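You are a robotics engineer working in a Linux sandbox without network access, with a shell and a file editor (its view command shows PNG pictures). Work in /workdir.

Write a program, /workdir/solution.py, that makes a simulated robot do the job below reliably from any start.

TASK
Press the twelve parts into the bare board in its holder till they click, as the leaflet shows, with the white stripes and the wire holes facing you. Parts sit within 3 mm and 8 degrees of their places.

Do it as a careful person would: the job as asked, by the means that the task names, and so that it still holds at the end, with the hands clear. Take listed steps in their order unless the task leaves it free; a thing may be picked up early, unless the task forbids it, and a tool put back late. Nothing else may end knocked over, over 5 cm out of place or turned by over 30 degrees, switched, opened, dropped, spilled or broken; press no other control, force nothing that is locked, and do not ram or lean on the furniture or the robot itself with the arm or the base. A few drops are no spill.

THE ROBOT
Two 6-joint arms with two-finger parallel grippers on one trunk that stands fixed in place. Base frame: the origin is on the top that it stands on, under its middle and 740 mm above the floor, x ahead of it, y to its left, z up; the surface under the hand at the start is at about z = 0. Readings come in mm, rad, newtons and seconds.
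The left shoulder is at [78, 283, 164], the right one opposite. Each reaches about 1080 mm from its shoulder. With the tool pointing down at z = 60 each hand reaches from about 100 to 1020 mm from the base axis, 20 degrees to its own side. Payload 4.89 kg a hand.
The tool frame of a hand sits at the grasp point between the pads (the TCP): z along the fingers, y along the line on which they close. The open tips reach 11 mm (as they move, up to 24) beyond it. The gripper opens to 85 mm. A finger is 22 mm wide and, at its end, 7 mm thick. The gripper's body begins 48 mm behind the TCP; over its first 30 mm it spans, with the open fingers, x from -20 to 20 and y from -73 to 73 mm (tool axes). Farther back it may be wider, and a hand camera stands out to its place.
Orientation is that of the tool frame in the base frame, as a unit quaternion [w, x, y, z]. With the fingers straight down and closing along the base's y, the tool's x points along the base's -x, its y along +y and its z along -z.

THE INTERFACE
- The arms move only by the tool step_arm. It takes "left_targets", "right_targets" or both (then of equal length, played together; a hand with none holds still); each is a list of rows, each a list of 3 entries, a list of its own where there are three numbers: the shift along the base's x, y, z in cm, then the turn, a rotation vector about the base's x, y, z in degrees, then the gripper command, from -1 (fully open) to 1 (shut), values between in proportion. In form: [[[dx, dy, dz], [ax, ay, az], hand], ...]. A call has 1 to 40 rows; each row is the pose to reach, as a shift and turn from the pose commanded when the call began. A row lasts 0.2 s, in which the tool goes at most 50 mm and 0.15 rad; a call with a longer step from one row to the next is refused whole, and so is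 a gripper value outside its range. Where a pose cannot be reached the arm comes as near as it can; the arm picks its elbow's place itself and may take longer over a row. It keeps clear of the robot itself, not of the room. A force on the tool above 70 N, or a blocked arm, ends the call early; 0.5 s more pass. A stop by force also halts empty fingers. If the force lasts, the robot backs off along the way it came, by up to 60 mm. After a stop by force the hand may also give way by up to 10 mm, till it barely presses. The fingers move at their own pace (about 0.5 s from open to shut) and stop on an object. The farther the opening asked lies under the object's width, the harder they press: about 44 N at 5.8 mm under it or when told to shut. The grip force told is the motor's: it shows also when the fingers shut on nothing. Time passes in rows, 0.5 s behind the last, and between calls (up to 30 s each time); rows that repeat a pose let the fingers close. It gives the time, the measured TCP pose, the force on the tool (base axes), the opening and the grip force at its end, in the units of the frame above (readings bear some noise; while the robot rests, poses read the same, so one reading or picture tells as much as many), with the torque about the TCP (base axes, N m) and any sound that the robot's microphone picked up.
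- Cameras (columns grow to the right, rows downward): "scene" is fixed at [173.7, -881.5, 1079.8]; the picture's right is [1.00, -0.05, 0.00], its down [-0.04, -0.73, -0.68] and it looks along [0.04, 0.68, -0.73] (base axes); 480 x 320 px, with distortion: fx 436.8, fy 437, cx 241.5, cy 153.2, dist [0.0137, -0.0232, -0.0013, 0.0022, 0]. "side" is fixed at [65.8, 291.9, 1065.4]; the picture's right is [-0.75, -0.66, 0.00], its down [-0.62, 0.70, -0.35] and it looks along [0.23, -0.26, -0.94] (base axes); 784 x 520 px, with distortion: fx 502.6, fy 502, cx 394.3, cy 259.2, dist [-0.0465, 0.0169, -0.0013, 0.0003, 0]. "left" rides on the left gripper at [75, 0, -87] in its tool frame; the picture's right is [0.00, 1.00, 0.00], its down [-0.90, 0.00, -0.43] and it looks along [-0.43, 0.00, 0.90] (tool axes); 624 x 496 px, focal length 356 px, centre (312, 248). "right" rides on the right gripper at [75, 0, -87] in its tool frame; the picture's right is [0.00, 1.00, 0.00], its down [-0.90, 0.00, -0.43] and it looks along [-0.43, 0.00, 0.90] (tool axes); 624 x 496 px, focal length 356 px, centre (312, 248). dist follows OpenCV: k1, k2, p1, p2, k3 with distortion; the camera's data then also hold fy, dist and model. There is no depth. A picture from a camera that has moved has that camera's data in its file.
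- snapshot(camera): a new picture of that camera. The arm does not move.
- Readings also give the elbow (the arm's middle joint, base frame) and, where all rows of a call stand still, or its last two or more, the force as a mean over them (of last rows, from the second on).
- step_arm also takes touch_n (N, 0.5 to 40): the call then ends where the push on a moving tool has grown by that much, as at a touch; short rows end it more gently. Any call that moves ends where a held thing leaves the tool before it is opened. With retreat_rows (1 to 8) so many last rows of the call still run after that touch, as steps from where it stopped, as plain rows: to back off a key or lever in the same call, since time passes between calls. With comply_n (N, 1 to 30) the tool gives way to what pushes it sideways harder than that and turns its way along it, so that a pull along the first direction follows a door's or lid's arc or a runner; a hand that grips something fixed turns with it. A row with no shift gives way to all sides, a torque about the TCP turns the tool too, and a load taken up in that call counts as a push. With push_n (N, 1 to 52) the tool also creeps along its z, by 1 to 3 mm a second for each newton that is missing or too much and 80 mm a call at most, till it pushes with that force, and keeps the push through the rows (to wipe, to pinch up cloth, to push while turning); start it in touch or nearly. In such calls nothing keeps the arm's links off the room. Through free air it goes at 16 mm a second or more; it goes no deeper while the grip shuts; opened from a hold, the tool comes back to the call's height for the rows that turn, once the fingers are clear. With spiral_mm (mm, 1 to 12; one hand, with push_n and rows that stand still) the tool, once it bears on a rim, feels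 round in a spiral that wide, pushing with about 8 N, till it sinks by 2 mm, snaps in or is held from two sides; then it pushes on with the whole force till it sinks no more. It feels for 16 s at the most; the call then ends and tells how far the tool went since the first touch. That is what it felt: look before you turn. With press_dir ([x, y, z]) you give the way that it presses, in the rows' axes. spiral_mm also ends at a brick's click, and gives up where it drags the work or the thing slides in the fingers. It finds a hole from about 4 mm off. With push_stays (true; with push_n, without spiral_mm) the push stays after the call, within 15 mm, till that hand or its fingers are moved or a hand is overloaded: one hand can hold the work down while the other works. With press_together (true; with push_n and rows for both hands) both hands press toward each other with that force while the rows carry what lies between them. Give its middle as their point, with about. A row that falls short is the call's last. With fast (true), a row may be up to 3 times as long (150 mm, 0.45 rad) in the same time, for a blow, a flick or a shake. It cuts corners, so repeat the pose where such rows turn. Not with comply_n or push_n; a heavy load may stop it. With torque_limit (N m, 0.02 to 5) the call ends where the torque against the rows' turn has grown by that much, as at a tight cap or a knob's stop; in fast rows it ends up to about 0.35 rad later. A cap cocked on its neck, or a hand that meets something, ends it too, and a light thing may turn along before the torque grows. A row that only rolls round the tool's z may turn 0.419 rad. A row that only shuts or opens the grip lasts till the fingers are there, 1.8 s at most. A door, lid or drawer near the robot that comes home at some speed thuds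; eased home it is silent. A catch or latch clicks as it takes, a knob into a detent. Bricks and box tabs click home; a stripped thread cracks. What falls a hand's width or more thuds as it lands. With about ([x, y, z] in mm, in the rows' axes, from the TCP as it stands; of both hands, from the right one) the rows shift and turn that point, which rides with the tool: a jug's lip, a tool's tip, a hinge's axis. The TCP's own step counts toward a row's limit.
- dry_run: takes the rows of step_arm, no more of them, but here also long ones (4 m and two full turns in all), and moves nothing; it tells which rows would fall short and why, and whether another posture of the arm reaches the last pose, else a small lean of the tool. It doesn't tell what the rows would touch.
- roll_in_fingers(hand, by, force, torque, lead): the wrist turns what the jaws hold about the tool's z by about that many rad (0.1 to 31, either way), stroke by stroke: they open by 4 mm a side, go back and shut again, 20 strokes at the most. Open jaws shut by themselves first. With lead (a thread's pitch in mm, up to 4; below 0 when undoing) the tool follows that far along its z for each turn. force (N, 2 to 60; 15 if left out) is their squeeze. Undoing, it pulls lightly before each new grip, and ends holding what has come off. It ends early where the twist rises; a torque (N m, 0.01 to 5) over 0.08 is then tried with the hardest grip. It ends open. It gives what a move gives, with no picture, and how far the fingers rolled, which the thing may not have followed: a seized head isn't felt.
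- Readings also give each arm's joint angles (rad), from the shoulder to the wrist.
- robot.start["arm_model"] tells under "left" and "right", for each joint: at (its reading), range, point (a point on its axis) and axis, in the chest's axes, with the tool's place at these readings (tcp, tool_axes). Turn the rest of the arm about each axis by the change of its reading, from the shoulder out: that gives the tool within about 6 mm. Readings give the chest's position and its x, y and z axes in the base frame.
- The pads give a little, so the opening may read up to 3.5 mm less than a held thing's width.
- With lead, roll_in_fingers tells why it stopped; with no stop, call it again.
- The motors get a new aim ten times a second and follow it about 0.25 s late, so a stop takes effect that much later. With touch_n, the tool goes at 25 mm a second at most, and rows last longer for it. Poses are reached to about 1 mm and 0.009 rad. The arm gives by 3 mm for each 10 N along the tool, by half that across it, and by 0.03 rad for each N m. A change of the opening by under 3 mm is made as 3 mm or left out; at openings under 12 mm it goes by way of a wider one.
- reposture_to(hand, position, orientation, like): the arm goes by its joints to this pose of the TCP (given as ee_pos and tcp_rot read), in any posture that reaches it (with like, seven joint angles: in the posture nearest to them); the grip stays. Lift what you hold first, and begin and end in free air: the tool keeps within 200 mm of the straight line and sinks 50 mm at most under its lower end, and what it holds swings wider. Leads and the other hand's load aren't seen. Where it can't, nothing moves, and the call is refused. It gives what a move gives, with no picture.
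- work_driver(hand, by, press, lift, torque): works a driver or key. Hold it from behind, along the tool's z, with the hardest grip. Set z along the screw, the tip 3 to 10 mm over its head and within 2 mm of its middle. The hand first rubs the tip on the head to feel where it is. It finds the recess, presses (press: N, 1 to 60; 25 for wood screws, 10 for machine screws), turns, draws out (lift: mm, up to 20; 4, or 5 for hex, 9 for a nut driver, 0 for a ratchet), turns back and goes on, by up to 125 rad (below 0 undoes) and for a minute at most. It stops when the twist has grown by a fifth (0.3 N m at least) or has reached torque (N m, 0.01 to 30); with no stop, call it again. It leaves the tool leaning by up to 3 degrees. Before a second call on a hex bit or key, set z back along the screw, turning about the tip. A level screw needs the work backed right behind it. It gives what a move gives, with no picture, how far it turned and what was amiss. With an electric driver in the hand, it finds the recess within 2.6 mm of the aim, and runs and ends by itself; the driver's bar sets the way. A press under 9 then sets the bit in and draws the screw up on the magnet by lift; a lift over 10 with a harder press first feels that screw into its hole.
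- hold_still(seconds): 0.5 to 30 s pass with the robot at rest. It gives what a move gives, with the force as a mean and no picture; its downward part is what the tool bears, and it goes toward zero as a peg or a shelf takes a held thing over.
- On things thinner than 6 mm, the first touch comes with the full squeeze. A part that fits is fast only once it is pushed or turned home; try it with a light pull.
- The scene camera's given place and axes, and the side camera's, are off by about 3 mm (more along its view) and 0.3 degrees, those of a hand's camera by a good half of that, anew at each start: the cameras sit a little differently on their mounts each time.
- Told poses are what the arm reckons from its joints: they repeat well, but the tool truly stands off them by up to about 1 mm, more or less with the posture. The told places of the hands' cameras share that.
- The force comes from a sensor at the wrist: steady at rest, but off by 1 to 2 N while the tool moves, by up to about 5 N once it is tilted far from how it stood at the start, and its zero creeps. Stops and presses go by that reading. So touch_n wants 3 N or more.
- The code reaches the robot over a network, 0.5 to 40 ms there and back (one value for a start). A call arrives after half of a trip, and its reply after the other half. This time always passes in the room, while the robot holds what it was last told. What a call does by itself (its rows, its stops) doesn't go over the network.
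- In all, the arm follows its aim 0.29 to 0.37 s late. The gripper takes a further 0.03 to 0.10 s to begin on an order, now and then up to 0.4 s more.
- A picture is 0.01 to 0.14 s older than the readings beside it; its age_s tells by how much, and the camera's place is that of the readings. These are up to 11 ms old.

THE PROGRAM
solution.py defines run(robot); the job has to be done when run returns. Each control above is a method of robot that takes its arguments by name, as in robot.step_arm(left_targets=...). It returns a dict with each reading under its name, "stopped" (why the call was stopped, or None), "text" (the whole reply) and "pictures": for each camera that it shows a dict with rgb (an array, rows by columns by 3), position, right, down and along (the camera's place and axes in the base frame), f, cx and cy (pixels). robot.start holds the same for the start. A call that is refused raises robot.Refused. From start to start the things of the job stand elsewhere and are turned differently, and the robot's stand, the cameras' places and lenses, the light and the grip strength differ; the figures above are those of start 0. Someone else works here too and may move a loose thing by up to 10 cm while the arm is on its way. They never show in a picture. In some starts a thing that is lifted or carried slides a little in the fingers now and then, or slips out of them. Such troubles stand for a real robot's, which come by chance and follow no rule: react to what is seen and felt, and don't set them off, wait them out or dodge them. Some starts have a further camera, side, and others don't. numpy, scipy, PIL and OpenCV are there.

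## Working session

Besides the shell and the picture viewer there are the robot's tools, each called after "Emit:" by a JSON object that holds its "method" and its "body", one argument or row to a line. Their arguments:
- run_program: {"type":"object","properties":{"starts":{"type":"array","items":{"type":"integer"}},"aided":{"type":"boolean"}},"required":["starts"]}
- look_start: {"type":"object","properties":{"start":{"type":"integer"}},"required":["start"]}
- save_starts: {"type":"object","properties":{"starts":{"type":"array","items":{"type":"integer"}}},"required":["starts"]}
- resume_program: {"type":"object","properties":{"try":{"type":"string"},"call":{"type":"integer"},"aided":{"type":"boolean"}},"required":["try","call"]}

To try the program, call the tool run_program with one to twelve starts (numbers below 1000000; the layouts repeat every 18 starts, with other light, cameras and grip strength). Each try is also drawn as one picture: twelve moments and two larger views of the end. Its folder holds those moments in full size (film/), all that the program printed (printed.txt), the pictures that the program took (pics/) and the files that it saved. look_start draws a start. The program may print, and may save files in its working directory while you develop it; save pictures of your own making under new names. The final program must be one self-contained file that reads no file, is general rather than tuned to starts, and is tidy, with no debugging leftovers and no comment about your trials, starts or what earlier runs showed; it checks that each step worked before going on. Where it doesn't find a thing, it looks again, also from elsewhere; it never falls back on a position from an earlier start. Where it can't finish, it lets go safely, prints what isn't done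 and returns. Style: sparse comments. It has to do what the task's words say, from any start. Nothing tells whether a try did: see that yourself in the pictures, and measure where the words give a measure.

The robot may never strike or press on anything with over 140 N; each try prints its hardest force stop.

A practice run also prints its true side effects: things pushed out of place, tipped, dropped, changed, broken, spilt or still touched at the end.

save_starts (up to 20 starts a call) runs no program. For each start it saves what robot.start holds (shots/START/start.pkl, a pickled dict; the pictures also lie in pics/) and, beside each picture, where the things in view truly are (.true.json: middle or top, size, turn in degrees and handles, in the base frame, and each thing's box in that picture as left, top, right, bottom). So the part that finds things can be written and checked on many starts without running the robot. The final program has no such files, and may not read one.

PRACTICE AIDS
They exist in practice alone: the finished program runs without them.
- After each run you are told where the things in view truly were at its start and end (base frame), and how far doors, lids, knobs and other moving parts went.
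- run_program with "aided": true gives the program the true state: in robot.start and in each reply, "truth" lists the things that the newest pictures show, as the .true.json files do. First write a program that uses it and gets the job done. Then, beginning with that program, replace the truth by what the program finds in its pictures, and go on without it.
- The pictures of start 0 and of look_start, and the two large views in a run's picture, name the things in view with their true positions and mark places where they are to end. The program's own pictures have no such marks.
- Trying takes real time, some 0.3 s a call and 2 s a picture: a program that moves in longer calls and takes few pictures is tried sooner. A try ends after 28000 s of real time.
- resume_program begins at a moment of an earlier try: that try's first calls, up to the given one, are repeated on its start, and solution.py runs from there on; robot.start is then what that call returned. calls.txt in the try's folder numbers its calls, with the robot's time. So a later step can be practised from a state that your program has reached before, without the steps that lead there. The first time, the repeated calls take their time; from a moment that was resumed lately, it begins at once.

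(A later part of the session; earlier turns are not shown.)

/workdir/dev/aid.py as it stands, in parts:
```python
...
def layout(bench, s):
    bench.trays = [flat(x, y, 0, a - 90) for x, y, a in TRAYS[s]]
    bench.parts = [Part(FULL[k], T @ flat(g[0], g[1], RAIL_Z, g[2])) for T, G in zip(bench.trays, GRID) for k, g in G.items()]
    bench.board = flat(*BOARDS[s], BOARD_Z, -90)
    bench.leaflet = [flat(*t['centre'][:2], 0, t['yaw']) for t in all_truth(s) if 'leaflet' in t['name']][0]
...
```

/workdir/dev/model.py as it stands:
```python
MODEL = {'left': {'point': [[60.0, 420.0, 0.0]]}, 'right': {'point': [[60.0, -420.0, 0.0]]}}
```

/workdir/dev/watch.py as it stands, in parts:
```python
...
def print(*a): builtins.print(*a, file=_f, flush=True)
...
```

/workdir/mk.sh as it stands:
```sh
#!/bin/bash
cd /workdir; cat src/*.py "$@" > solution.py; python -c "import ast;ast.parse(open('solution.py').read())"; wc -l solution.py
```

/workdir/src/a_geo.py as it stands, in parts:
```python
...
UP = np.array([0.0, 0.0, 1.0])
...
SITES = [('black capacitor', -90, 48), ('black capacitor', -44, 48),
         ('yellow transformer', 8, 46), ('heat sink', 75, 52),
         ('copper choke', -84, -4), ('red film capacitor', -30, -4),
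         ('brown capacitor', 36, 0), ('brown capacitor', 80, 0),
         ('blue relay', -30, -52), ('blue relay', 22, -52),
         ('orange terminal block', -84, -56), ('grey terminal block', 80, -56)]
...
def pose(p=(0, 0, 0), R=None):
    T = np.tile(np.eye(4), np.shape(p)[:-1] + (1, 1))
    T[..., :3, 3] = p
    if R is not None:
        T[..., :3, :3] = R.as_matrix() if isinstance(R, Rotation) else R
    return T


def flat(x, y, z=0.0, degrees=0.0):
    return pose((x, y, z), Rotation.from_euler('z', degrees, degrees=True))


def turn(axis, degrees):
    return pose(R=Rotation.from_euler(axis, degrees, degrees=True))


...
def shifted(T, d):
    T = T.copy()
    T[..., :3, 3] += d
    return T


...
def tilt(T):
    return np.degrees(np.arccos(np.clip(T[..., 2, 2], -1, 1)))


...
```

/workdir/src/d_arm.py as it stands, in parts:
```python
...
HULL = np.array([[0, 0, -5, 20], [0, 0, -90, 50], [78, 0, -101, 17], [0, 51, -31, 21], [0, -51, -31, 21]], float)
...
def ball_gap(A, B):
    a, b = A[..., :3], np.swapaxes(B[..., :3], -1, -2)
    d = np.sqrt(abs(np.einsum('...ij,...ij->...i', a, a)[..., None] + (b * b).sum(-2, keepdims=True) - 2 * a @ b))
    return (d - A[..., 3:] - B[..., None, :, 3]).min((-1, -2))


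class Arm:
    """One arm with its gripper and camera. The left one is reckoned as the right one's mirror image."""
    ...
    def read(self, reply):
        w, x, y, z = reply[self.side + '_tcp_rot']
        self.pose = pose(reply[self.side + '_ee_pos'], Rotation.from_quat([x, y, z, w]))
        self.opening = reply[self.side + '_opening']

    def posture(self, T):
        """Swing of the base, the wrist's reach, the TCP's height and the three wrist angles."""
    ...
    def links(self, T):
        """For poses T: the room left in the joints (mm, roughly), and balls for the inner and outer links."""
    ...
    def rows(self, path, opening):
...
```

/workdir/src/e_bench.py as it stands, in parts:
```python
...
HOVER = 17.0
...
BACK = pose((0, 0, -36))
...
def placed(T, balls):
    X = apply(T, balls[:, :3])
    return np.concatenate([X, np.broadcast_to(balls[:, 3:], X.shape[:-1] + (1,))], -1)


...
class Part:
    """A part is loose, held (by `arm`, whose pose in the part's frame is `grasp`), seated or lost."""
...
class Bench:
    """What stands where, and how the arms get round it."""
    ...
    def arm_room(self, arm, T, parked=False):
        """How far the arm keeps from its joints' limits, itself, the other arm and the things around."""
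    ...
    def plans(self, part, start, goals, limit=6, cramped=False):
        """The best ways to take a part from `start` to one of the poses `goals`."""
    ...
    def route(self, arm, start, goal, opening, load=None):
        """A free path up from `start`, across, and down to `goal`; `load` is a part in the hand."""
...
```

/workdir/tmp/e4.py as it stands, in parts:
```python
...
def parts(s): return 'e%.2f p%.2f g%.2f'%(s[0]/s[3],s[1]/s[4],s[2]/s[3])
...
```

```bash
cd /workdir && grep -n "" runs/020_start59/dev.txt | cut -c1-200 | sed -n 1,140p; ls runs/020_start59
```

```text
1:trays ['[334 321 0] yaw 104 tilt 0', '[227 -303 0] yaw 74 tilt 0'] leaflet [599 -6 0] yaw -90 tilt 0
2:board right [309.76  19.76] -90.19
3:board left [310.46  20.6 ] -90.00
4:   dry right hand would fall short: row 6, 7, 8, 9, 10, 11, 12, 13, 14, 15, 16, 17, 18, 19, 20 (row 6: the arm would meet the robot's bod
5:   dry right hand would fall short: row 5, 6, 7, 8, 9, 10, 11, 12, 13, 14, 15, 16, 17, 18, 19, 20, 21 (row 5: the arm would meet the robo
6:   dry right hand would fall short: row 6, 7, 8, 9, 10, 11, 12, 13, 14, 15, 16, 17, 18, 19 (row 6: the arm would meet the robot's body; s
7:stock 12 {} call 87 t 155
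8:== black capacitor left w 27+11 lean 0>0 cost 1.8  call 88 t 155 cpu 2
9:   pre s 0.60 d [ 0.3 -0.1  0. ] a 0.2 err [-0.5 -1.  -0.4] yaw 0.9 tilt -0.0 open 26.7
10:   hover s 0.58 d [-0.   1.2  0. ] a 0.3 err [-1.2 -0.4 -0.8] yaw -0.0 tilt 0.4
11:   press SNAP 4 [ 0.4 -0.2  0.6]
12:   seat True s 0.51 d [0.  0.3 0. ] a 0.8 err [-0.4 -0.5 -0.4] yaw -0.0 tilt 0.0
13:== black capacitor right w 27+11 lean 20>20 cost 5.5  call 106 t 202 cpu 1
14:   pre s 0.61 d [-0.7 -0.4  0. ] a 1.6 err [ 1.1  0.6 -0.4] yaw 0.5 tilt -0.0 open 26.7
15:   hover s 0.60 d [-1.   0.5  0.7] a 0.5 err [-0.4  1.9  0.4] yaw -0.2 tilt -0.3
16:   press SNAP 4 [ 0.6 -0.7 -0.1]
17:   seat True s 0.59 d [ 0.4 -0.5  0. ] a 0.4 err [ 0.1  0.5 -0.4] yaw -0.8 tilt 0.0
18:== yellow transformer left w 34+11 lean 0>0 cost 1.2  call 124 t 242 cpu 0
19:   pre s 0.67 d [-0.2  0.7  0. ] a 0.1 err [-0.2 -0.5  0.1] yaw 0.4 tilt 0.0 open 34.1
20:   hover s 0.53 d [-0.  -0.2  0.8] a 0.1 err [-0.4 -0.1  0.6] yaw -0.0 tilt -0.1
21:   press SNAP 4 [ 0.2 -0.7 -0.7]
22:   seat True s 0.52 d [ 0.  -0.2  0. ] a 0.1 err [-0.5 -0.6  0.1] yaw -0.0 tilt 0.0
23:== heat sink right w 20+11 lean 0>0 cost 0.9  call 142 t 278 cpu 0
24:   pre s 0.66 d [-0.4 -0.3  0. ] a 0.1 err [0.  0.1 0.4] yaw 0.6 tilt -0.0 open 20.1
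25:   hover s 0.63 d [-0.1  1.   1. ] a 0.2 err [-0.2  1.   0.1] yaw 0.1 tilt -0.1
26:   press SNAP 4 [ 0.2 -0.1  0.2]
27:   seat True s 0.63 d [ 0.2 -0.   0. ] a 0.2 err [0.5 0.4 0.4] yaw 0.2 tilt 0.0
28:== copper choke left w 15+11 lean 0>0 cost 0.8  call 160 t 312 cpu 0
29:   pre s 0.55 d [0.1 1.3 0. ] a 0.3 err [-0.8 -1.2 -0.1] yaw 0.2 tilt -0.0 open 16.1
30:   hover s 0.36 d [-0.7 -1.1 -1.5] a 0.1 err [-0.7 -0.2  0.8] yaw 0.2 tilt -0.1
31:   press SNAP 4 [ 0.6  0.2 -0. ]
32:   seat True s 0.49 d [-0.5 -0.7  0. ] a 1.9 err [-0.5 -0.6 -0. ] yaw -0.0 tilt 0.0
33:== red film capacitor right w 13+11 lean 10>10 cost 3.4  call 178 t 345 cpu 0
34:   pre s 0.84 d [-0.1 -0.3  0. ] a 0.1 err [ 1.   0.4 -0.2] yaw 0.3 tilt 0.0 open 12.7
35:   hover s 0.68 d [-1.1 -0.3  0.5] a 0.4 err [ 0.5  0.1 -0.3] yaw 0.1 tilt -0.3
36:   press SNAP 4 [-1.  -0.   0.2]
37:   seat True s 0.75 d [ 0.  -0.1  0. ] a 1.0 err [ 0.1  0.2 -0.2] yaw 0.2 tilt 0.0
38:== brown capacitor right w 18+11 lean 10>10 cost 2.7  call 194 t 377 cpu 2
39:   pre s 0.59 d [-0.   0.4  0. ] a 0.2 err [ 0.1 -0.2  0.3] yaw 0.7 tilt 0.0 open 18.0
40:   !! 202 395 ['stopped in row 23 (right hand): the held thing left the tool; the commanded pose is now the measured one']
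41:the right hand stopped in row 23 (right hand): the held thing left the tool; the commanded pose is now the measured one
42:trays ['[335 321 0] yaw 104 tilt 0', '[226 -302 0] yaw 74 tilt 0'] leaflet [601 -3 0] yaw -90 tilt 0
43:   dry right hand would fall short: row 5, 6, 7, 8, 9, 10, 11, 12, 13, 14, 15, 16, 17, 18, 19, 20 (row 5: the arm would meet the robot's 
44:   dry right hand would fall short: row 5, 6, 7, 8, 9, 10, 11, 12, 13, 14, 15, 16, 17, 18, 19, 20, 21 (row 5: the arm would meet the robo
45:   dry right hand would fall short: row 5, 6, 7, 8, 9, 10, 11, 12, 13, 14, 15, 16, 17, 18, 19 (row 5: the arm would meet the robot's body
46:   hunt brown capacitor [[310.0, -17.0, 81.0]]
47:     tile 0.47 [259.  47.  34.] 0.46 [259.  -1.  33.]
48:     exam False 0.28 v7 [259 38 29] yaw -180 tilt 90 err [99. 99. 99.] yaw 0.0 tilt 0.0 call 286
49:     exam False 0.27 v7 [259 -13 34] yaw 157 tilt 102 err [99. 99. 99.] yaw 0.0 tilt 0.0 call 309
50:     tile 0.49 [255. 109.  32.] 0.46 [259.  50.  31.]
51:     exam False 0.24 v7 [307 37 41] yaw -76 tilt 85 err [99. 99. 99.] yaw 0.0 tilt 0.0 call 343
52:     exam False 0.23 v7 [254 96 26] yaw 159 tilt 100 err [99. 99. 99.] yaw 0.0 tilt 0.0 call 366
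53:     tile 0.50 [297. -50.  44.] 0.45 [357. -53.  74.]
54:     exam True 0.50 v7 [292 -51 34] yaw -78 tilt 27 err [ 0.  -1.   0.1] yaw 0.3 tilt 0.4 call 400
55:stock 12 {} call 400 t 809
56:   STOCK brown capacitor [292 -51 34] yaw -78 tilt 27 err [ 0.  -1.   0.1] yaw 0.3 tilt 0.4
57:== brown capacitor left w 18+11 lean 17>10 cost 2.2  call 401 t 809 cpu 1
58:   pre s 0.50 d [-1.5 -0.5 -0.8] a 1.1 err [ 1.4 -0.6  1. ] yaw 0.0 tilt -0.6 open 18.0
59:   hover s 0.48 d [0.1 0.6 0.5] a 0.1 err [ 1.4 -0.3  0.5] yaw 0.2 tilt -0.3
60:   press SNAP 4 [-1.6  0.1 -0.4]
61:   seat True s 0.49 d [-0.4 -0.1  0. ] a 0.3 err [-0.4 -0.5  0.3] yaw -0.0 tilt 0.0
62:== brown capacitor left w 18+11 lean 10>10 cost 2.8  call 419 t 855 cpu 1
63:   pre s 0.59 d [ 0.2 -0.2  0. ] a 0.2 err [-0.8 -0.7  0.3] yaw 0.4 tilt -0.0 open 17.7
64:   hover s 0.47 d [0.3 0.4 1.1] a 0.1 err [ 0.   0.1 -1.5] yaw 0.0 tilt -0.4
65:   press SNAP 4 [-0.4 -0.2  1.4]
66:   seat True s 0.48 d [-0.5 -0.4  0. ] a 0.2 err [-0.4 -0.5  0.3] yaw -0.0 tilt 0.0
67:== blue relay left w 16+11 lean 0>0 cost 1.8  call 435 t 888 cpu 0
68:   pre s 0.55 d [-0.5  0.3  0. ] a 1.0 err [ 0.1 -1.3  0.2] yaw 1.7 tilt -0.0 open 16.1
69:   hover s 0.68 d [-0.5 -3.5 -5.4] a 0.0 err [-0.6 -0.   1.9] yaw 0.1 tilt 0.7
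70:   press SNAP 4 [-0.1 -0.8 -1.5]
71:   seat True s 0.75 d [-0.2 -0.3 -0. ] a 0.7 err [-0.5 -0.6  0.2] yaw -0.0 tilt 0.0
72:   dry right hand would fall short: row 11, 12, 13, 14, 15, 16 (row 11: the arm would meet the robot's body; short by 12.0 mm and 0.0 rad
73:   dry right hand would fall short: row 13, 14, 15, 16, 17, 18 (row 13: the arm would meet the robot's body; short by 12.0 mm and 0.0 rad
74:   dry right hand would fall short: row 11, 12, 13, 14 (row 11: the arm would meet the robot's body; short by 12.0 mm and 0.0 rad; anothe
75:   dry right hand would fall short: row 13, 14, 15, 16 (row 13: the arm would meet the robot's body; short by 12.0 mm and 0.0 rad; anothe
76:   dry right hand would fall short: row 13, 14, 15, 16 (row 13: the arm would meet the robot's body; short by 5.0 mm and 0.0 rad; another
77:   dry right hand would fall short: row 11, 12, 13, 14, 15, 16 (row 11: the arm would meet the robot's body; short by 6.0 mm and 0.0 rad;
78:   dry right hand would fall short: row 14, 15, 16, 17, 18, 19 (row 14: the arm would meet the robot's body; short by 6.0 mm and 0.0 rad;
79:   dry right hand would fall short: row 11, 12, 13, 14, 15 (row 11: the arm would meet the robot's body; short by 20.0 mm and 0.0 rad; an
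80:   dry right hand would fall short: row 13, 14, 15, 16, 17 (row 13: the arm would meet the robot's body; short by 20.0 mm and 0.0 rad; an
81:   dry right hand would fall short: row 11, 12, 13, 14, 15 (row 11: the arm would meet the robot's body; short by 20.0 mm and 0.0 rad; an
82:   dry right hand would fall short: row 11, 12, 13, 14, 15 (row 11: the arm would meet the robot's body; short by 20.0 mm and 0.0 rad; an
83:   dry right hand would fall short: row 13, 14, 15, 16, 17 (row 13: the arm would meet the robot's body; short by 20.0 mm and 0.0 rad; an
84:   dry right hand would fall short: row 11, 12, 13, 14, 15 (row 11: the arm would meet the robot's body; short by 12.0 mm and 0.0 rad; an
85:   dry right hand would fall short: row 13, 14, 15, 16, 17 (row 13: the arm would meet the robot's body; short by 12.0 mm and 0.0 rad; an
86:   dry right hand would fall short: row 11, 12, 13, 14, 15 (row 11: the arm would meet the robot's body; short by 20.0 mm and 0.0 rad; an
87:   dry right hand would fall short: row 13, 14, 15, 16, 17 (row 13: the arm would meet the robot's body; short by 20.0 mm and 0.0 rad; an
88:   dry right hand would fall short: row 11, 12, 13, 14, 15 (row 11: the arm would meet the robot's body; short by 20.0 mm and 0.0 rad; an
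89:   dry right hand would fall short: row 13, 14, 15, 16, 17 (row 13: the arm would meet the robot's body; short by 20.0 mm and 0.0 rad; an
90:   dry right hand would fall short: row 11, 12, 13, 14, 15 (row 11: the arm would meet the robot's body; short by 20.0 mm and 0.0 rad; an
91:   dry right hand would fall short: row 11, 12, 13, 14, 15 (row 11: the arm would meet the robot's body; short by 12.0 mm and 0.0 rad; an
92:   dry right hand would fall short: row 13, 14, 15, 16, 17 (row 13: the arm would meet the robot's body; short by 12.0 mm and 0.0 rad; an
93:   dry right hand would fall short: row 11, 12, 13, 14, 15 (row 11: the arm would meet the robot's body; short by 20.0 mm and 0.0 rad; an
94:   dry right hand would fall short: row 13, 14, 15, 16, 17 (row 13: the arm would meet the robot's body; short by 20.0 mm and 0.0 rad; an
95:   dry right hand would fall short: row 11, 12, 13, 14, 15 (row 11: the arm would meet the robot's body; short by 12.0 mm and 0.0 rad; an
96:   dry right hand would fall short: row 13, 14, 15, 16, 17 (row 13: the arm would meet the robot's body; short by 12.0 mm and 0.0 rad; an
97:   dry right hand would fall short: row 11, 12, 13, 14, 15 (row 11: the arm would meet the robot's body; short by 20.0 mm and 0.0 rad; an
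98:   dry right hand would fall short: row 13, 14, 15, 16, 17 (row 13: the arm would meet the robot's body; short by 20.0 mm and 0.0 rad; an
99:   dry right hand would fall short: row 13, 14, 15, 16, 17 (row 13: the arm would meet the robot's body; short by 20.0 mm and 0.0 rad; an
100:   dry right hand would fall short: row 11, 12, 13, 14, 15 (row 11: the arm would meet the robot's body; short by 20.0 mm and 0.0 rad; an
101:   dry right hand would fall short: row 13, 14, 15, 16, 17 (row 13: the arm would meet the robot's body; short by 20.0 mm and 0.0 rad; an
102:   dry right hand would fall short: row 11, 12, 13, 14, 15 (row 11: the arm would meet the robot's body; short by 20.0 mm and 0.0 rad; an
103:   dry right hand would fall short: row 11, 12, 13, 14, 15 (row 11: the arm would meet the robot's body; short by 20.0 mm and 0.0 rad; an
104:   dry right hand would fall short: row 13, 14, 15, 16, 17 (row 13: the arm would meet the robot's body; short by 20.0 mm and 0.0 rad; an
105:   dry right hand would fall short: row 11, 12, 13, 14, 15 (row 11: the arm would meet the robot's body; short by 12.0 mm and 0.0 rad; an
106:   dry right hand would fall short: row 13, 14, 15, 16, 17 (row 13: the arm would meet the robot's body; short by 12.0 mm and 0.0 rad; an
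107:   dry right hand would fall short: row 11, 12, 13, 14, 15 (row 11: the arm would meet the robot's body; short by 12.0 mm and 0.0 rad; an
108:   dry right hand would fall short: row 13, 14, 15, 16, 17 (row 13: the arm would meet the robot's body; short by 12.0 mm and 0.0 rad; an
109:   dry right hand would fall short: row 11, 12, 13, 14, 15, 16 (row 11: the arm would meet the robot's body; short by 12.0 mm and 0.0 rad
110:   dry right hand would fall short: row 13, 14, 15, 16, 17, 18 (row 13: the arm would meet the robot's body; short by 12.0 mm and 0.0 rad
111:   dry right hand would fall short: row 11, 12, 13, 14 (row 11: the arm would meet the robot's body; short by 12.0 mm and 0.0 rad; anothe
112:   dry right hand would fall short: row 13, 14, 15, 16 (row 13: the arm would meet the robot's body; short by 12.0 mm and 0.0 rad; anothe
113:   dry right hand would fall short: row 13, 14, 15, 16 (row 13: the arm would meet the robot's body; short by 5.0 mm and 0.0 rad; another
114:   dry right hand would fall short: row 11, 12, 13, 14, 15, 16 (row 11: the arm would meet the robot's body; short by 6.0 mm and 0.0 rad;
115:   dry right hand would fall short: row 14, 15, 16, 17, 18, 19 (row 14: the arm would meet the robot's body; short by 6.0 mm and 0.0 rad;
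116:   dry right hand would fall short: row 11, 12, 13, 14 (row 11: the arm would meet the robot's body; short by 11.0 mm and 0.0 rad; anothe
117:there is no way to take a blue relay
118:trays ['[335 321 0] yaw 104 tilt 0', '[226 -302 0] yaw 74 tilt 0'] leaflet [601 -4 0] yaw -90 tilt 0
119:   dry right hand would fall short: row 5, 6, 7, 8, 9, 10, 11, 12, 13, 14, 15, 16, 17, 18, 19, 20 (row 5: the arm would meet the robot's 
120:   dry right hand would fall short: row 5, 6, 7, 8, 9, 10, 11, 12, 13, 14, 15, 16, 17, 18, 19, 20, 21 (row 5: the arm would meet the robo
121:   dry right hand would fall short: row 5, 6, 7, 8, 9, 10, 11, 12, 13, 14, 15, 16, 17, 18, 19 (row 5: the arm would meet the robot's body
122:stock 12 {} call 547 t 1014
123:   dry right hand would fall short: row 13, 14, 15, 16, 17, 18 (row 13: the arm would meet the robot's body; short by 12.0 mm and 0.0 rad
124:   dry right hand would fall short: row 11, 12, 13, 14, 15, 16 (row 11: the arm would meet the robot's body; short by 12.0 mm and 0.0 rad
125:   dry right hand would fall short: row 11, 12, 13, 14 (row 11: the arm would meet the robot's body; short by 12.0 mm and 0.0 rad; anothe
126:   dry right hand would fall short: row 13, 14, 15, 16 (row 13: the arm would meet the robot's body; short by 12.0 mm and 0.0 rad; anothe
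127:   dry right hand would fall short: row 13, 14, 15, 16 (row 13: the arm would meet the robot's body; short by 5.0 mm and 0.0 rad; another
128:   dry right hand would fall short: row 11, 12, 13, 14, 15, 16 (row 11: the arm would meet the robot's body; short by 8.0 mm and 0.0 rad;
129:   dry right hand would fall short: row 14, 15, 16, 17, 18, 19 (row 14: the arm would meet the robot's body; short by 8.0 mm and 0.0 rad;
130:   dry right hand would fall short: row 13, 14, 15, 16, 17 (row 13: the arm would meet the robot's body; short by 20.0 mm and 0.0 rad; an
131:   dry right hand would fall short: row 11, 12, 13, 14, 15 (row 11: the arm would meet the robot's body; short by 20.0 mm and 0.0 rad; an
132:   dry right hand would fall short: row 11, 12, 13, 14, 15 (row 11: the arm would meet the robot's body; short by 20.0 mm and 0.0 rad; an
133:   dry right hand would fall short: row 13, 14, 15, 16, 17 (row 13: the arm would meet the robot's body; short by 20.0 mm and 0.0 rad; an
134:   dry right hand would fall short: row 11, 12, 13, 14, 15 (row 11: the arm would meet the robot's body; short by 20.0 mm and 0.0 rad; an
135:   dry right hand would fall short: row 13, 14, 15, 16, 17 (row 13: the arm would meet the robot's body; short by 20.0 mm and 0.0 rad; an
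136:   dry right hand would fall short: row 11, 12, 13, 14, 15 (row 11: the arm would meet the robot's body; short by 20.0 mm and 0.0 rad; an
137:   dry right hand would fall short: row 13, 14, 15, 16, 17 (row 13: the arm would meet the robot's body; short by 12.0 mm and 0.0 rad; an
138:   dry right hand would fall short: row 11, 12, 13, 14, 15 (row 11: the arm would meet the robot's body; short by 12.0 mm and 0.0 rad; an
139:   dry right hand would fall short: row 13, 14, 15, 16, 17 (row 13: the arm would meet the robot's body; short by 20.0 mm and 0.0 rad; an
140:   dry right hand would fall short: row 11, 12, 13, 14, 15 (row 11: the arm would meet the robot's body; short by 20.0 mm and 0.0 rad; an
calls.txt
dev.txt
film
film.png
log.pkl
pics
printed.txt
solution.py
```

```bash
cd /workdir && cat dev/model.py dev/cfg.py dev/resume.py tmp/plan.py; sed -n 425,475p runs/020_start59/calls.txt | cut -c1-200
```

```text
MODEL = {'left': {'point': [[60.0, 420.0, 0.0]]}, 'right': {'point': [[60.0, -420.0, 0.0]]}}
DONE, UPTO, HINT, RAIL = 7, 8, (332, 71, 39), (206, 316, 11, 23)
import os
def _run(spy):
    if 'arm_model' not in spy.start: spy.start = dict(spy.start, arm_model=MODEL)
    if 'left' not in spy.start.get('pictures', {}): spy.start = dict(spy.start, pictures=spy.robot.snapshot(camera='left')['pictures'])
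    job = Job(spy); job.drops = 9; bench = job.bench
    for arm in job.arms: arm.grip(40)
    job.survey()
    for name, x, y in SITES[:DONE]:
        p = Part(name, bench.board @ pose((x, y, 0))); p.state = 'seated'; bench.parts.append(p)
    p = Part(SITES[DONE][0], pose(HINT)); p.state = 'lost'; bench.parts.append(p)
    job.take_stock()
    p = Part(SITES[DONE][0], flat(*RAIL)); bench.note_rails(p)
    for site in SITES[DONE:UPTO]: job.fit(*site)
exec(open('/workdir/dev/load.py').read())
CL=11
import sys
class R: start=pickle.load(open('shots/3/start.pkl','rb'))
arms=[Arm(R,s) for s in('left','right')]
for a in arms: a.pose=a.rest
for s in map(int,sys.argv[1:]):
    b=Bench(arms); layout(b,s); t=time.time(); out=[]
    for name,x,y in SITES:
        site=b.board@pose((x,y,0)); goals=[site] if KINDS[name].front is not None else [site,site@turn('z',180)]
        c=sorted([(pl,p) for p in b.parts if p.name==name and p.state=='loose' for pl in b.plans(p,p.pose,goals)],key=lambda c:c[0].cost); why=''
        for pl,p in c:
            p.grasp=pl.grasp
            r1=b.route(pl.arm,pl.arm.pose,p.pose@pl.grasp@BACK,pl.width+SLACK)
            r2=b.route(pl.arm,shifted(p.pose@pl.grasp,10*UP),shifted(pl.goal@pl.grasp,17*UP),pl.width,p)
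            if r1 and r2: break
            why+='(%d%d c%.0f)'%(bool(r1),bool(r2),pl.cost)
        else: out.append(name[:3]+' NONE'+why); continue
        if why or pl.cost>10: out.append('%s %s%d l%d c%.0f %s room %s'%(name[:3],pl.arm.side[0],pl.width,round(180-tilt(pl.grasp)),pl.cost,why,b.arm_room(pl.arm,np.array([p.pose@pl.grasp,pl.goal@pl.grasp])).round()))
        p.pose=pl.goal; p.state='seated'
    if out: print(s,' | '.join(out),flush=True)
425 868.0 s step_arm
426 868.0 s dry_run
427 874.1 s step_arm
428 874.1 s snapshot
429 875.8 s step_arm
430 877.5 s step_arm
431 884.6 s step_arm
432 886.1 s step_arm
433 888.0 s step_arm
434 888.0 s snapshot
435 888.5 s dry_run
436 888.6 s dry_run
437 892.5 s step_arm
438 892.5 s dry_run
439 896.2 s step_arm
440 896.2 s snapshot
441 899.0 s step_arm
442 900.5 s step_arm
443 902.2 s step_arm
444 902.2 s dry_run
445 907.7 s step_arm
446 907.7 s snapshot
447 909.1 s step_arm
448 910.6 s step_arm
449 917.0 s step_arm
450 918.5 s step_arm
451 920.4 s step_arm
452 920.4 s snapshot
453 920.6 s dry_run
454 925.7 s step_arm
455 925.9 s dry_run
456 925.9 s dry_run
457 926.0 s dry_run
458 926.1 s dry_run
459 926.1 s dry_run
460 926.2 s dry_run
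461 926.2 s dry_run
462 929.2 s dry_run
463 929.3 s dry_run
464 929.3 s dry_run
465 929.4 s dry_run
466 929.4 s dry_run
467 929.4 s dry_run
468 929.5 s dry_run
469 929.5 s dry_run
470 929.5 s dry_run
471 929.6 s dry_run
472 929.6 s dry_run
473 929.7 s dry_run
474 929.7 s dry_run
475 929.7 s dry_run
```

```bash
cd /workdir && cat dev/load.py; ls runs/020_start59/film | tail -5; grep -n "relay" runs/010_start23/dev.txt | head; cat > tmp/p59.py <<'E'
exec(open('/workdir/dev/load.py').read())
class R: start=pickle.load(open('shots/3/start.pkl','rb'))
arms=[Arm(R,s) for s in('left','right')]
for a in arms: a.pose=a.rest
print([a.base for a in arms])
b=Bench(arms); layout(b,5)
for name,x,y in SITES[:9]:
    ps=[p for p in b.parts if p.name==name and p.state=='loose']
    p=max(ps,key=lambda p:p.pose[1,3]); p.pose=b.board@pose((x,y,0)); p.state='seated'
name,x,y=SITES[9]
site=b.board@pose((x,y,0)); goals=[site,site@turn('z',180)]
p=[p for p in b.parts if p.name==name and p.state=='loose'][0]
print(p.pose)
for pl in b.plans(p,p.pose,goals,12):
    T=p.pose@pl.grasp
    room, inner, middle, outer = pl.arm.links(T[None])
    print('%.1f'%pl.cost,pl.arm.side,pl.width,'lean %.0f'%(180-tilt(T)),'z',T[:3,2].round(2),'x',T[:3,0].round(2),'room',b.arm_room(pl.arm,np.array([T,T@BACK,shifted(T,60*UP),shifted(T,120*UP)])).round(),'post',pl.arm.posture(T).round(2),
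       room.round(), ball_gap(inner,outer).round(), ball_gap(inner,placed(T[None],HULL)).round())
E
python tmp/p59.py
```

```text
import glob
for _f in sorted(glob.glob('/workdir/src/*.py')): exec(compile(open(_f).read(), _f, 'exec'))
exec(open('/workdir/dev/aid.py').read())
def save(n,im): cv2.imwrite('/workdir/tmp/'+n+'.png',im[...,::-1] if im.ndim==3 else im)
def grid(ims,n):
    ims=list(ims)
    while len(ims)%n: ims.append(ims[0]*0)
    return np.vstack([np.hstack(ims[i:i+n]) for i in range(0,len(ims),n)])
class FakeArm:
    def __init__(s, side, read, mount):
        w, x, y, z = read[side + '_tcp_rot']; s.side = side
        s.pose = pose(read[side + '_ee_pos'], Rotation.from_quat([x, y, z, w])); s.opening = read[side + '_opening']; s.mount = mount
def load_run(d, cal=True):
    D = pickle.load(open(f'/workdir/runs/{d}/log.pkl', 'rb')); out = []
    for l in D['log']:
        if 'left_tcp_rot' not in l['read']:
            q = l['pic']; C = pose(q['position'], Rotation.from_matrix(np.array([q['right'], q['down'], q['along']]).T))
            a = np.radians(25.4); T = C @ inv(pose(CAMERA, np.array([[0, 1, 0], [-np.cos(a), 0, -np.sin(a)], [-np.sin(a), 0, np.cos(a)]]).T))
            w = [float(t.split(' w ')[1].split()[0]) for t in open(f'/workdir/runs/{d}/printed.txt') if t.startswith('==') and int(t.split('call ')[1].split()[0]) < l['n']]
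            l['read'] = {l['hand'] + '_ee_pos': T[:3, 3], l['hand'] + '_tcp_rot': np.roll(Rotation.from_matrix(T[:3, :3]).as_quat(), 1),
                         l['hand'] + '_opening': w[-1] + {'pre': 11, 'after': 10, 'hover': 0, 'lost': 0}[l['tag']] if l['tag'] in ('pre', 'after', 'hover', 'lost') else 85}
        p = dict(l['pic']); p['rgb'] = cv2.imdecode(p['png'], 1)
        v = View(p, FakeArm(l['hand'], l['read'], D['cal'][l['hand']][1] if cal else np.eye(4)), False); v.l = l; v.tag = l['tag']; v.board = D['cal'][l['hand']][0]; v.run = d; out.append(v)
    for h in ('left', 'right'):
        P = np.vstack([v.rgb[:300:4, ::4].reshape(-1, 3) for v in out if v.arm.side == h][:3]).astype(np.float32)
        L = P.sum(1); lo, hi = np.percentile(L, [45, 75]); w = np.median(P[(L >= lo) & (L <= hi)], 0)
        for v in out:
            if v.arm.side == h: v.arm.white = w; v.holding = v.tag == 'hover'
    return out
07_550s.png
08_776s.png
09_917s.png
10_1076s.png
11_1212s.png
36:== blue relay left w 16 lean 0 cost 1.8 call 211 t 404
40:== blue relay right w 16 lean 30 cost 17.1 call 228 t 439
[array([ 60., 420.,   0.]), array([  60., -420.,    0.])]
[[  -0.28    0.96    0.    172.73]
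 [  -0.96   -0.28    0.   -356.89]
 [   0.      0.      1.     11.  ]
 [   0.      0.      0.      1.  ]]
16.9 right 16.1 lean 30 z [-0.14 -0.48 -0.87] x [-0.24 -0.83  0.5 ] room [-5. 20. -7. -9.] post [  0.31 199.14  43.25   0.31  -0.43   0.91] [-5.] [11.] [5.]
16.9 right 16.1 lean 30 z [-0.14 -0.48 -0.87] x [ 0.24  0.83 -0.5 ] room [-5. 20. -7. -9.] post [  0.31 199.14  43.25   0.31  -0.43  -2.23] [-5.] [11.] [5.]
18.4 right 16.1 lean 40 z [-0.18 -0.62 -0.77] x [-0.21 -0.74  0.64] room [ 9. 32.  8.  3.] post [  0.44 239.96  41.37   0.51  -0.5    0.71] [26.] [43.] [12.]
18.4 right 16.1 lean 40 z [-0.18 -0.62 -0.77] x [ 0.21  0.74 -0.64] room [ 9. 32.  8.  3.] post [  0.44 239.96  41.37   0.51  -0.5   -2.43] [26.] [43.] [12.]
18.6 right 16.1 lean 30 z [-0.14 -0.48 -0.87] x [-0.24 -0.83  0.5 ] room [-5. 20. -7. -9.] post [  0.31 199.14  43.25   0.31  -0.43   0.91] [-5.] [11.] [5.]
18.7 right 16.1 lean 30 z [-0.14 -0.48 -0.87] x [ 0.24  0.83 -0.5 ] room [-5. 20. -7. -9.] post [  0.31 199.14  43.25   0.31  -0.43  -2.23] [-5.] [11.] [5.]
19.7 right 16.1 lean 40 z [-0.18 -0.62 -0.77] x [-0.21 -0.74  0.64] room [ 9. 32.  8.  3.] post [  0.44 239.96  41.37   0.51  -0.5    0.71] [26.] [43.] [12.]
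20.3 right 16.1 lean 40 z [-0.18 -0.62 -0.77] x [ 0.21  0.74 -0.64] room [ 9. 32.  8.  3.] post [  0.44 239.96  41.37   0.51  -0.5   -2.43] [26.] [43.] [12.]
24.7 right 29.0 lean 40 z [-0.62  0.18 -0.77] x [ 0.74 -0.21 -0.64] room [ -2.  -5.  -5. -21.] post [ -0.45 238.92  40.82   0.69  -0.11  -3.01] [-2.] [34.] [11.]
26.1 right 16.1 lean 50 z [-0.21 -0.74 -0.64] x [-0.18 -0.62  0.77] room [16. 42. 15. 12.] post [  0.53 274.38  39.06   0.71  -0.55   0.55] [58.] [76.] [19.]
26.1 right 16.1 lean 50 z [-0.21 -0.74 -0.64] x [ 0.18  0.62 -0.77] room [16. 42. 15. 12.] post [  0.53 274.38  39.06   0.71  -0.55  -2.6 ] [58.] [76.] [19.]
27.5 right 29.0 lean 40 z [-0.62  0.18 -0.77] x [ 0.74 -0.21 -0.64] room [ -2.  -5.  -5. -21.] post [ -0.45 238.92  40.82   0.69  -0.11  -3.01] [-2.] [34.] [11.]
28.9 left 29.0 lean 30 z [-0.48  0.14 -0.87] x [ 0.83 -0.24 -0.5 ] room [ -2.  -3. -10. -22.] post [  1.13 837.19  40.09   0.37   0.38   2.37] [46.] [265.] [380.]
31.4 left 29.0 lean 30 z [-0.48  0.14 -0.87] x [ 0.83 -0.24 -0.5 ] room [ -2.  -3. -10. -22.] post [  1.13 837.19  40.09   0.37   0.38   2.37] [46.] [265.] [380.]
31.7 right 29.0 lean 50 z [-0.74  0.21 -0.64] x [-0.62  0.18  0.77] room [ 10.  40.   2. -16.] post [ -0.43 273.23  38.59   0.87  -0.11   0.1 ] [71.] [56.] [13.]
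42.0 right 16.1 lean 60 z [-0.24 -0.83 -0.5 ] x [-0.14 -0.48  0.87] room [ 7. 39. 23. 22.] post [  0.6  305.58  38.38   0.93  -0.58   0.39] [94.] [91.] [27.]
```

View /workdir/runs/020_start59/film.png

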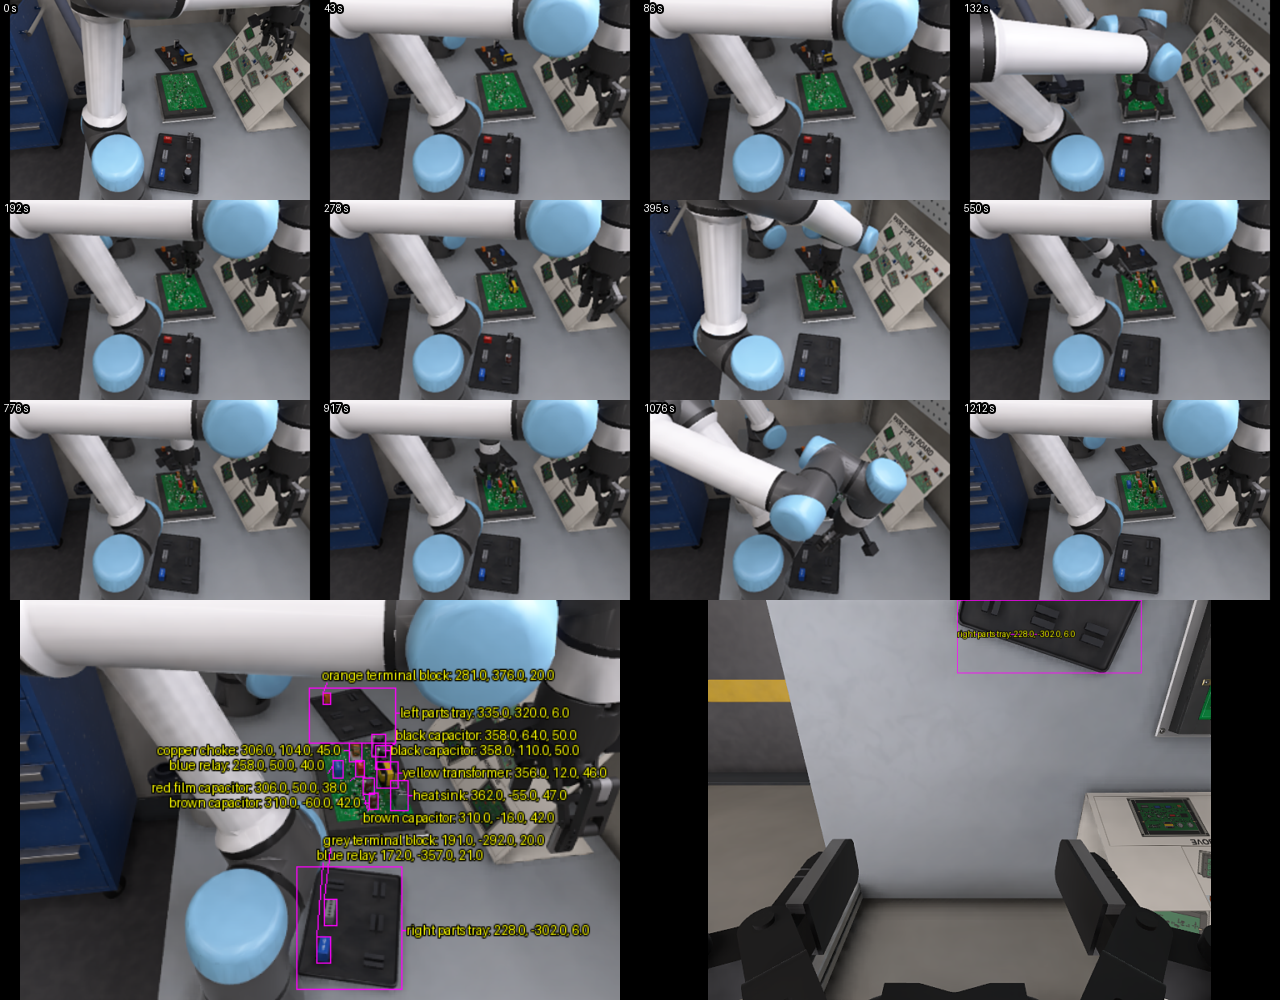

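```bash
cd /workdir && cat > dev/probe.py <<'E'
def run(robot):
    if 'arm_model' not in robot.start: robot.start = dict(robot.start, arm_model=MODEL)
    arms = [Arm(robot, 'left'), Arm(robot, 'right')]
    b = Bench(arms); b.trays = [flat(335, 320, 0, 105), flat(228, -302, 0, 74)]; b.board = flat(310, 20, 30, -90); b.leaflet = flat(600, -4, 0, -90)
    for name, x, y in SITES[:9]:
        p = Part(name, b.board @ pose((x, y, 0))); p.state = 'seated'; b.parts.append(p)
    p = Part('blue relay', flat(172.4, -357, 11, -106)); b.parts.append(p)
    b.parts.append(Part('grey terminal block', flat(191, -292, 11, -106)))
    site = b.board @ pose((22, -52, 0)); goals = [site, site @ turn('z', 180)]
    print(arms[1].pose, robot.start['right_joint angles'])
    for pl in b.plans(p, p.pose, goals, 12)[:16]:
        arm, take, put = pl.arm, p.pose @ pl.grasp, pl.goal @ pl.grasp
        if arm.side == 'left': continue
        p.arm, p.grasp, p.width = arm, pl.grasp, pl.width
        there = b.route(arm, arm.pose, take @ BACK, pl.width + pl.slack)
        on = b.route(arm, shifted(take, 10 * UP), shifted(put, HOVER * UP), pl.width, p)
        print('%.1f' % pl.cost, pl.width, 'lean %.0f' % (180 - tilt(take)), take[:3, 0].round(2), take[:3, 3].round(), bool(there), bool(on))
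        if not there: continue
        head = there[::len(there) // 12 + 1] + [take @ BACK]
        for nm, path in (('back', head), ('take', head + [take]), ('up10', head + [take, shifted(take, 10 * UP)]), ('up', head + [take] + [shifted(take, z * UP) for z in range(10, 120, 10)])):
            for op in (pl.width + 11,):
                t = robot.dry_run(right_targets=arm.rows(path, op))['text']
                print('    ', nm, len(head), len(path), t[:330].replace('\n', ' ') if 'fall short' in t else 'ok')
E
./mk.sh dev/aid.py dev/model.py dev/probe.py
```

```text
1453 solution.py
```

Emit:
{"method": "resume_program", "body": {
  "try": "020_start59",
  "call": 454
}}

```text
start 59: the program ran to its end; ended at 927 s after 56 calls; force stops 0; side effects: none; picture: runs/021_start59/film.png
truly, at the start (base frame, mm): black capacitor middle [355.0, 395.0, 31.0], turned -75.0 degrees; black capacitor middle [245.0, -378.0, 31.0], turned 164.0 degrees; yellow transformer middle [389.0, 264.0, 27.0], turned 15.0 degrees; heat sink middle [283.0, -248.0, 28.0], turned -106.0 degrees; copper choke middle [315.0, 244.0, 26.0], turned -75.0 degrees; red film capacitor middle [211.0, -226.0, 19.0], turned -16.0 degrees; brown capacitor middle [298.0, 310.0, 23.0], turned 15.0 degrees; brown capacitor middle [264.0, -313.0, 23.0], turned -106.0 degrees; blue relay middle [372.0, 329.0, 21.0], turned -75.0 degrees; blue relay middle [172.0, -357.0, 21.0], turned -106.0 degrees; orange terminal block middle [281.0, 376.0, 20.0], turned -75.0 degrees; grey terminal block middle [191.0, -292.0, 20.0], turned -106.0 degrees; leaflet middle [599.0, -3.0, 133.0], turned -89.0 degrees; left parts tray middle [335.0, 320.0, 6.0], turned -75.0 degrees
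truly, at the end (base frame, mm): black capacitor middle [358.0, 110.0, 50.0], turned -90.0 degrees; black capacitor middle [358.0, 64.0, 50.0], turned -91.0 degrees; yellow transformer middle [356.0, 12.0, 46.0], turned -90.0 degrees; heat sink middle [362.0, -55.0, 47.0], turned -90.0 degrees; copper choke middle [306.0, 104.0, 45.0], turned -90.0 degrees; red film capacitor middle [306.0, 50.0, 38.0], turned -90.0 degrees; brown capacitor middle [310.0, -60.0, 42.0], turned -90.0 degrees; brown capacitor middle [310.0, -16.0, 42.0], turned -90.0 degrees; blue relay middle [258.0, 50.0, 40.0], turned -90.0 degrees; blue relay middle [172.0, -357.0, 21.0], turned -106.0 degrees; orange terminal block middle [281.0, 376.0, 20.0], turned -75.0 degrees; grey terminal block middle [191.0, -292.0, 20.0], turned -106.0 degrees; left parts tray middle [335.0, 320.0, 6.0], turned -75.0 degrees; right parts tray middle [228.0, -302.0, 6.0], turned -106.0 degrees
xes)
     up10 10 12 right hand would fall short: row 11, 12 (row 11: the arm would meet the robot's body; short by 6.0 mm and 0.0 rad; no clear posture reaches the last pose from here; it does with the tool turned by [-0.14, 0.157, -0.14] rad about the base axes)
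     up 10 22 right hand would fall short: row 11, 12, 13, 14, 15, 16, 17, 18, 19, 20, 21, 22 (row 11: the arm would meet the robot's body; short by 6.0 mm and 0.0 rad; another posture of the arm reaches the last pose)
26.1 16.1 lean 50 [ 0.18  0.62 -0.77] [ 176. -343.   39.] True True
     back 13 13 ok
     take 13 14 right hand would fall short: row 14 (row 14: the arm would meet the robot's body; short by 6.0 mm and 0.0 rad; no clear posture reaches the last pose from here; it does with the tool turned by [0.052, 0.157, -0.192] rad about the base axes)
     up10 13 15 right hand would fall short: row 14, 15 (row 14: the arm would meet the robot's body; short by 6.0 mm and 0.0 rad; no clear posture reaches the last pose from here; it does with the tool turned by [0.052, 0.157, -0.192] rad about the base axes)
     up 13 25 right hand would fall short: row 14, 15, 16, 17, 18, 19, 20, 21, 22, 23, 24, 25 (row 14: the arm would meet the robot's body; short by 6.0 mm and 0.0 rad; another posture of the arm reaches the last pose)
27.7 29.0 lean 40 [ 0.74 -0.21 -0.64] [ 184. -360.   41.] True True
     back 12 12 ok
     take 12 13 ok
     up10 12 14 right hand would fall short: row 14 (row 14: the arm would meet the robot's body; short by 8.0 mm and 0.0 rad; no clear posture reaches the last pose from here; it does with the tool turned by [-0.192, -0.14, 0.122] rad about the base axes)
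     up 12 24 right hand would fall short: row 14, 15, 16, 17, 18, 19, 20, 21, 22, 23, 24 (row 14: the arm would meet the robot's body; short by 8.0 mm and 0.0 rad; no clear posture reaches the last pose from here; it does with the tool turned by [-0.367, -0.279, 0.244] rad about the base axes)
31.8 29.0 lean 50 [-0.62  0.18  0.77] [ 186. -361.   39.] True True
     back 9 9 ok
     take 9 10 ok
     up10 9 11 ok
     up 9 21 right hand would fall short: row 17, 18, 19, 20, 21 (row 17: the arm would meet the robot's body; short by 5.0 mm and 0.0 rad; no clear posture reaches the last pose from here; it does with the tool turned by [-0.157, 0.052, 0.192] rad about the base axes)
42.0 16.1 lean 60 [-0.14 -0.48  0.87] [ 178. -338.   38.] True True
     back 11 11 ok
     take 11 12 ok
     up10 11 13 ok
     up 11 23 ok
```

```bash
cd /workdir && cut -c1-190 runs/021_start59/printed.txt | grep -v up10; grep -n -A4 "relay right" runs/010_start23/dev.txt runs/010_start23/printed.txt | head -20; python - <<'E'
import pickle,numpy as np
for s in (3,5):
    try:
        d=pickle.load(open(f'/workdir/shots/{s}/start.pkl','rb')); print(s, d['arm_model']['right']['point'][0], d.get('chest position'))
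    except Exception as e: print(e)
E
```

```text
[[  -1.     0.     0.   389.6]
 [   0.     1.    -0.  -419.6]
 [  -0.     0.    -1.   339.8]
 [   0.     0.     0.     1. ]] [-0.419, -0.463, 0.0, 1.937, 1.478, 1.571, -0.415]
17.0 16.1 lean 30 [-0.24 -0.83  0.5 ] [ 175. -348.   43.] True False
     back 10 10 ok
     take 10 11 right hand would fall short: row 11 (row 11: the arm would meet the robot's body; short by 20.0 mm and 0.0 rad; no clear posture reaches the last pose from here; it does with
     up 10 22 right hand would fall short: row 11, 12, 13, 14, 15, 16, 17, 18, 19, 20, 21, 22 (row 11: the arm would meet the robot's body; short by 20.0 mm and 0.0 rad; another posture of t
17.0 16.1 lean 30 [ 0.24  0.83 -0.5 ] [ 175. -348.   43.] True False
     back 12 12 ok
     take 12 13 right hand would fall short: row 13 (row 13: the arm would meet the robot's body; short by 20.0 mm and 0.0 rad; no clear posture reaches the last pose from here; it does with
     up 12 24 right hand would fall short: row 13, 14, 15, 16, 17, 18, 19, 20, 21, 22, 23, 24 (row 13: the arm would meet the robot's body; short by 20.0 mm and 0.0 rad; another posture of t
18.5 16.1 lean 40 [-0.21 -0.74  0.64] [ 176. -345.   41.] True True
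     back 10 10 ok
     take 10 11 right hand would fall short: row 11 (row 11: the arm would meet the robot's body; short by 11.0 mm and 0.0 rad; no clear posture reaches the last pose from here; it does with
     up 10 22 right hand would fall short: row 11, 12, 13, 14, 15, 16, 17, 18, 19, 20, 21, 22 (row 11: the arm would meet the robot's body; short by 11.0 mm and 0.0 rad; another posture of t
18.5 16.1 lean 40 [ 0.21  0.74 -0.64] [ 176. -345.   41.] True True
     back 12 12 ok
     take 12 13 right hand would fall short: row 13 (row 13: the arm would meet the robot's body; short by 11.0 mm and 0.0 rad; no clear posture reaches the last pose from here; it does with
     up 12 24 right hand would fall short: row 13, 14, 15, 16, 17, 18, 19, 20, 21, 22, 23, 24 (row 13: the arm would meet the robot's body; short by 11.0 mm and 0.0 rad; another posture of t
18.7 16.1 lean 30 [-0.24 -0.83  0.5 ] [ 175. -348.   43.] True False
     back 10 10 ok
     take 10 11 right hand would fall short: row 11 (row 11: the arm would meet the robot's body; short by 20.0 mm and 0.0 rad; no clear posture reaches the last pose from here; it does with
     up 10 22 right hand would fall short: row 11, 12, 13, 14, 15, 16, 17, 18, 19, 20, 21, 22 (row 11: the arm would meet the robot's body; short by 20.0 mm and 0.0 rad; another posture of t
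18.8 16.1 lean 30 [ 0.24  0.83 -0.5 ] [ 175. -348.   43.] True False
     back 12 12 ok
     take 12 13 right hand would fall short: row 13 (row 13: the arm would meet the robot's body; short by 20.0 mm and 0.0 rad; no clear posture reaches the last pose from here; it does with
     up 12 24 right hand would fall short: row 13, 14, 15, 16, 17, 18, 19, 20, 21, 22, 23, 24 (row 13: the arm would meet the robot's body; short by 20.0 mm and 0.0 rad; another posture of t
19.8 16.1 lean 40 [-0.21 -0.74  0.64] [ 176. -345.   41.] True True
     back 10 10 ok
     take 10 11 right hand would fall short: row 11 (row 11: the arm would meet the robot's body; short by 11.0 mm and 0.0 rad; no clear posture reaches the last pose from here; it does with
     up 10 22 right hand would fall short: row 11, 12, 13, 14, 15, 16, 17, 18, 19, 20, 21, 22 (row 11: the arm would meet the robot's body; short by 11.0 mm and 0.0 rad; another posture of t
20.3 16.1 lean 40 [ 0.21  0.74 -0.64] [ 176. -345.   41.] True True
     back 12 12 ok
     take 12 13 right hand would fall short: row 13 (row 13: the arm would meet the robot's body; short by 11.0 mm and 0.0 rad; no clear posture reaches the last pose from here; it does with
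     up 12 24 right hand would fall short: row 13, 14, 15, 16, 17, 18, 19, 20, 21, 22, 23, 24 (row 13: the arm would meet the robot's body; short by 11.0 mm and 0.0 rad; another posture of t
24.8 29.0 lean 40 [ 0.74 -0.21 -0.64] [ 184. -360.   41.] True True
     back 12 12 ok
     take 12 13 ok
     up 12 24 right hand would fall short: row 14, 15, 16, 17, 18, 19, 20, 21, 22, 23, 24 (row 14: the arm would meet the robot's body; short by 8.0 mm and 0.0 rad; no clear posture reaches 
26.1 16.1 lean 50 [-0.18 -0.62  0.77] [ 176. -343.   39.] True True
     back 10 10 ok
     take 10 11 right hand would fall short: row 11 (row 11: the arm would meet the robot's body; short by 6.0 mm and 0.0 rad; no clear posture reaches the last pose from here; it does with 
     up 10 22 right hand would fall short: row 11, 12, 13, 14, 15, 16, 17, 18, 19, 20, 21, 22 (row 11: the arm would meet the robot's body; short by 6.0 mm and 0.0 rad; another posture of th
26.1 16.1 lean 50 [ 0.18  0.62 -0.77] [ 176. -343.   39.] True True
     back 13 13 ok
     take 13 14 right hand would fall short: row 14 (row 14: the arm would meet the robot's body; short by 6.0 mm and 0.0 rad; no clear posture reaches the last pose from here; it does with 
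     up 13 25 right hand would fall short: row 14, 15, 16, 17, 18, 19, 20, 21, 22, 23, 24, 25 (row 14: the arm would meet the robot's body; short by 6.0 mm and 0.0 rad; another posture of th
27.7 29.0 lean 40 [ 0.74 -0.21 -0.64] [ 184. -360.   41.] True True
     back 12 12 ok
     take 12 13 ok
     up 12 24 right hand would fall short: row 14, 15, 16, 17, 18, 19, 20, 21, 22, 23, 24 (row 14: the arm would meet the robot's body; short by 8.0 mm and 0.0 rad; no clear posture reaches 
31.8 29.0 lean 50 [-0.62  0.18  0.77] [ 186. -361.   39.] True True
     back 9 9 ok
     take 9 10 ok
     up 9 21 right hand would fall short: row 17, 18, 19, 20, 21 (row 17: the arm would meet the robot's body; short by 5.0 mm and 0.0 rad; no clear posture reaches the last pose from here; 
42.0 16.1 lean 60 [-0.14 -0.48  0.87] [ 178. -338.   38.] True True
     back 11 11 ok
     take 11 12 ok
     up 11 23 ok
runs/010_start23/dev.txt:40:== blue relay right w 16 lean 30 cost 17.1 call 228 t 439
runs/010_start23/dev.txt-41-   hover off [0.32 0.48 0.23] yaw 0 tilt 0 open 16.0 carry 5.5
runs/010_start23/dev.txt-42-   press SNAP [-0.15  0.21 -0.07] [': [-1.4, -0.5, -4.7]']  it sank and bears again, or i
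runs/010_start23/dev.txt-43-   seat [0.46 0.75 0.5 ] 0 0
runs/010_start23/dev.txt-44-== orange terminal block left w 20 lean 10 cost 4.2 call 245 t 470
3 [60.0, -420.0, 0.0] [0.0, -0.1, 164.0]
5 [60.0, -420.0, 0.0] [0.1, 0.1, 163.9]
```

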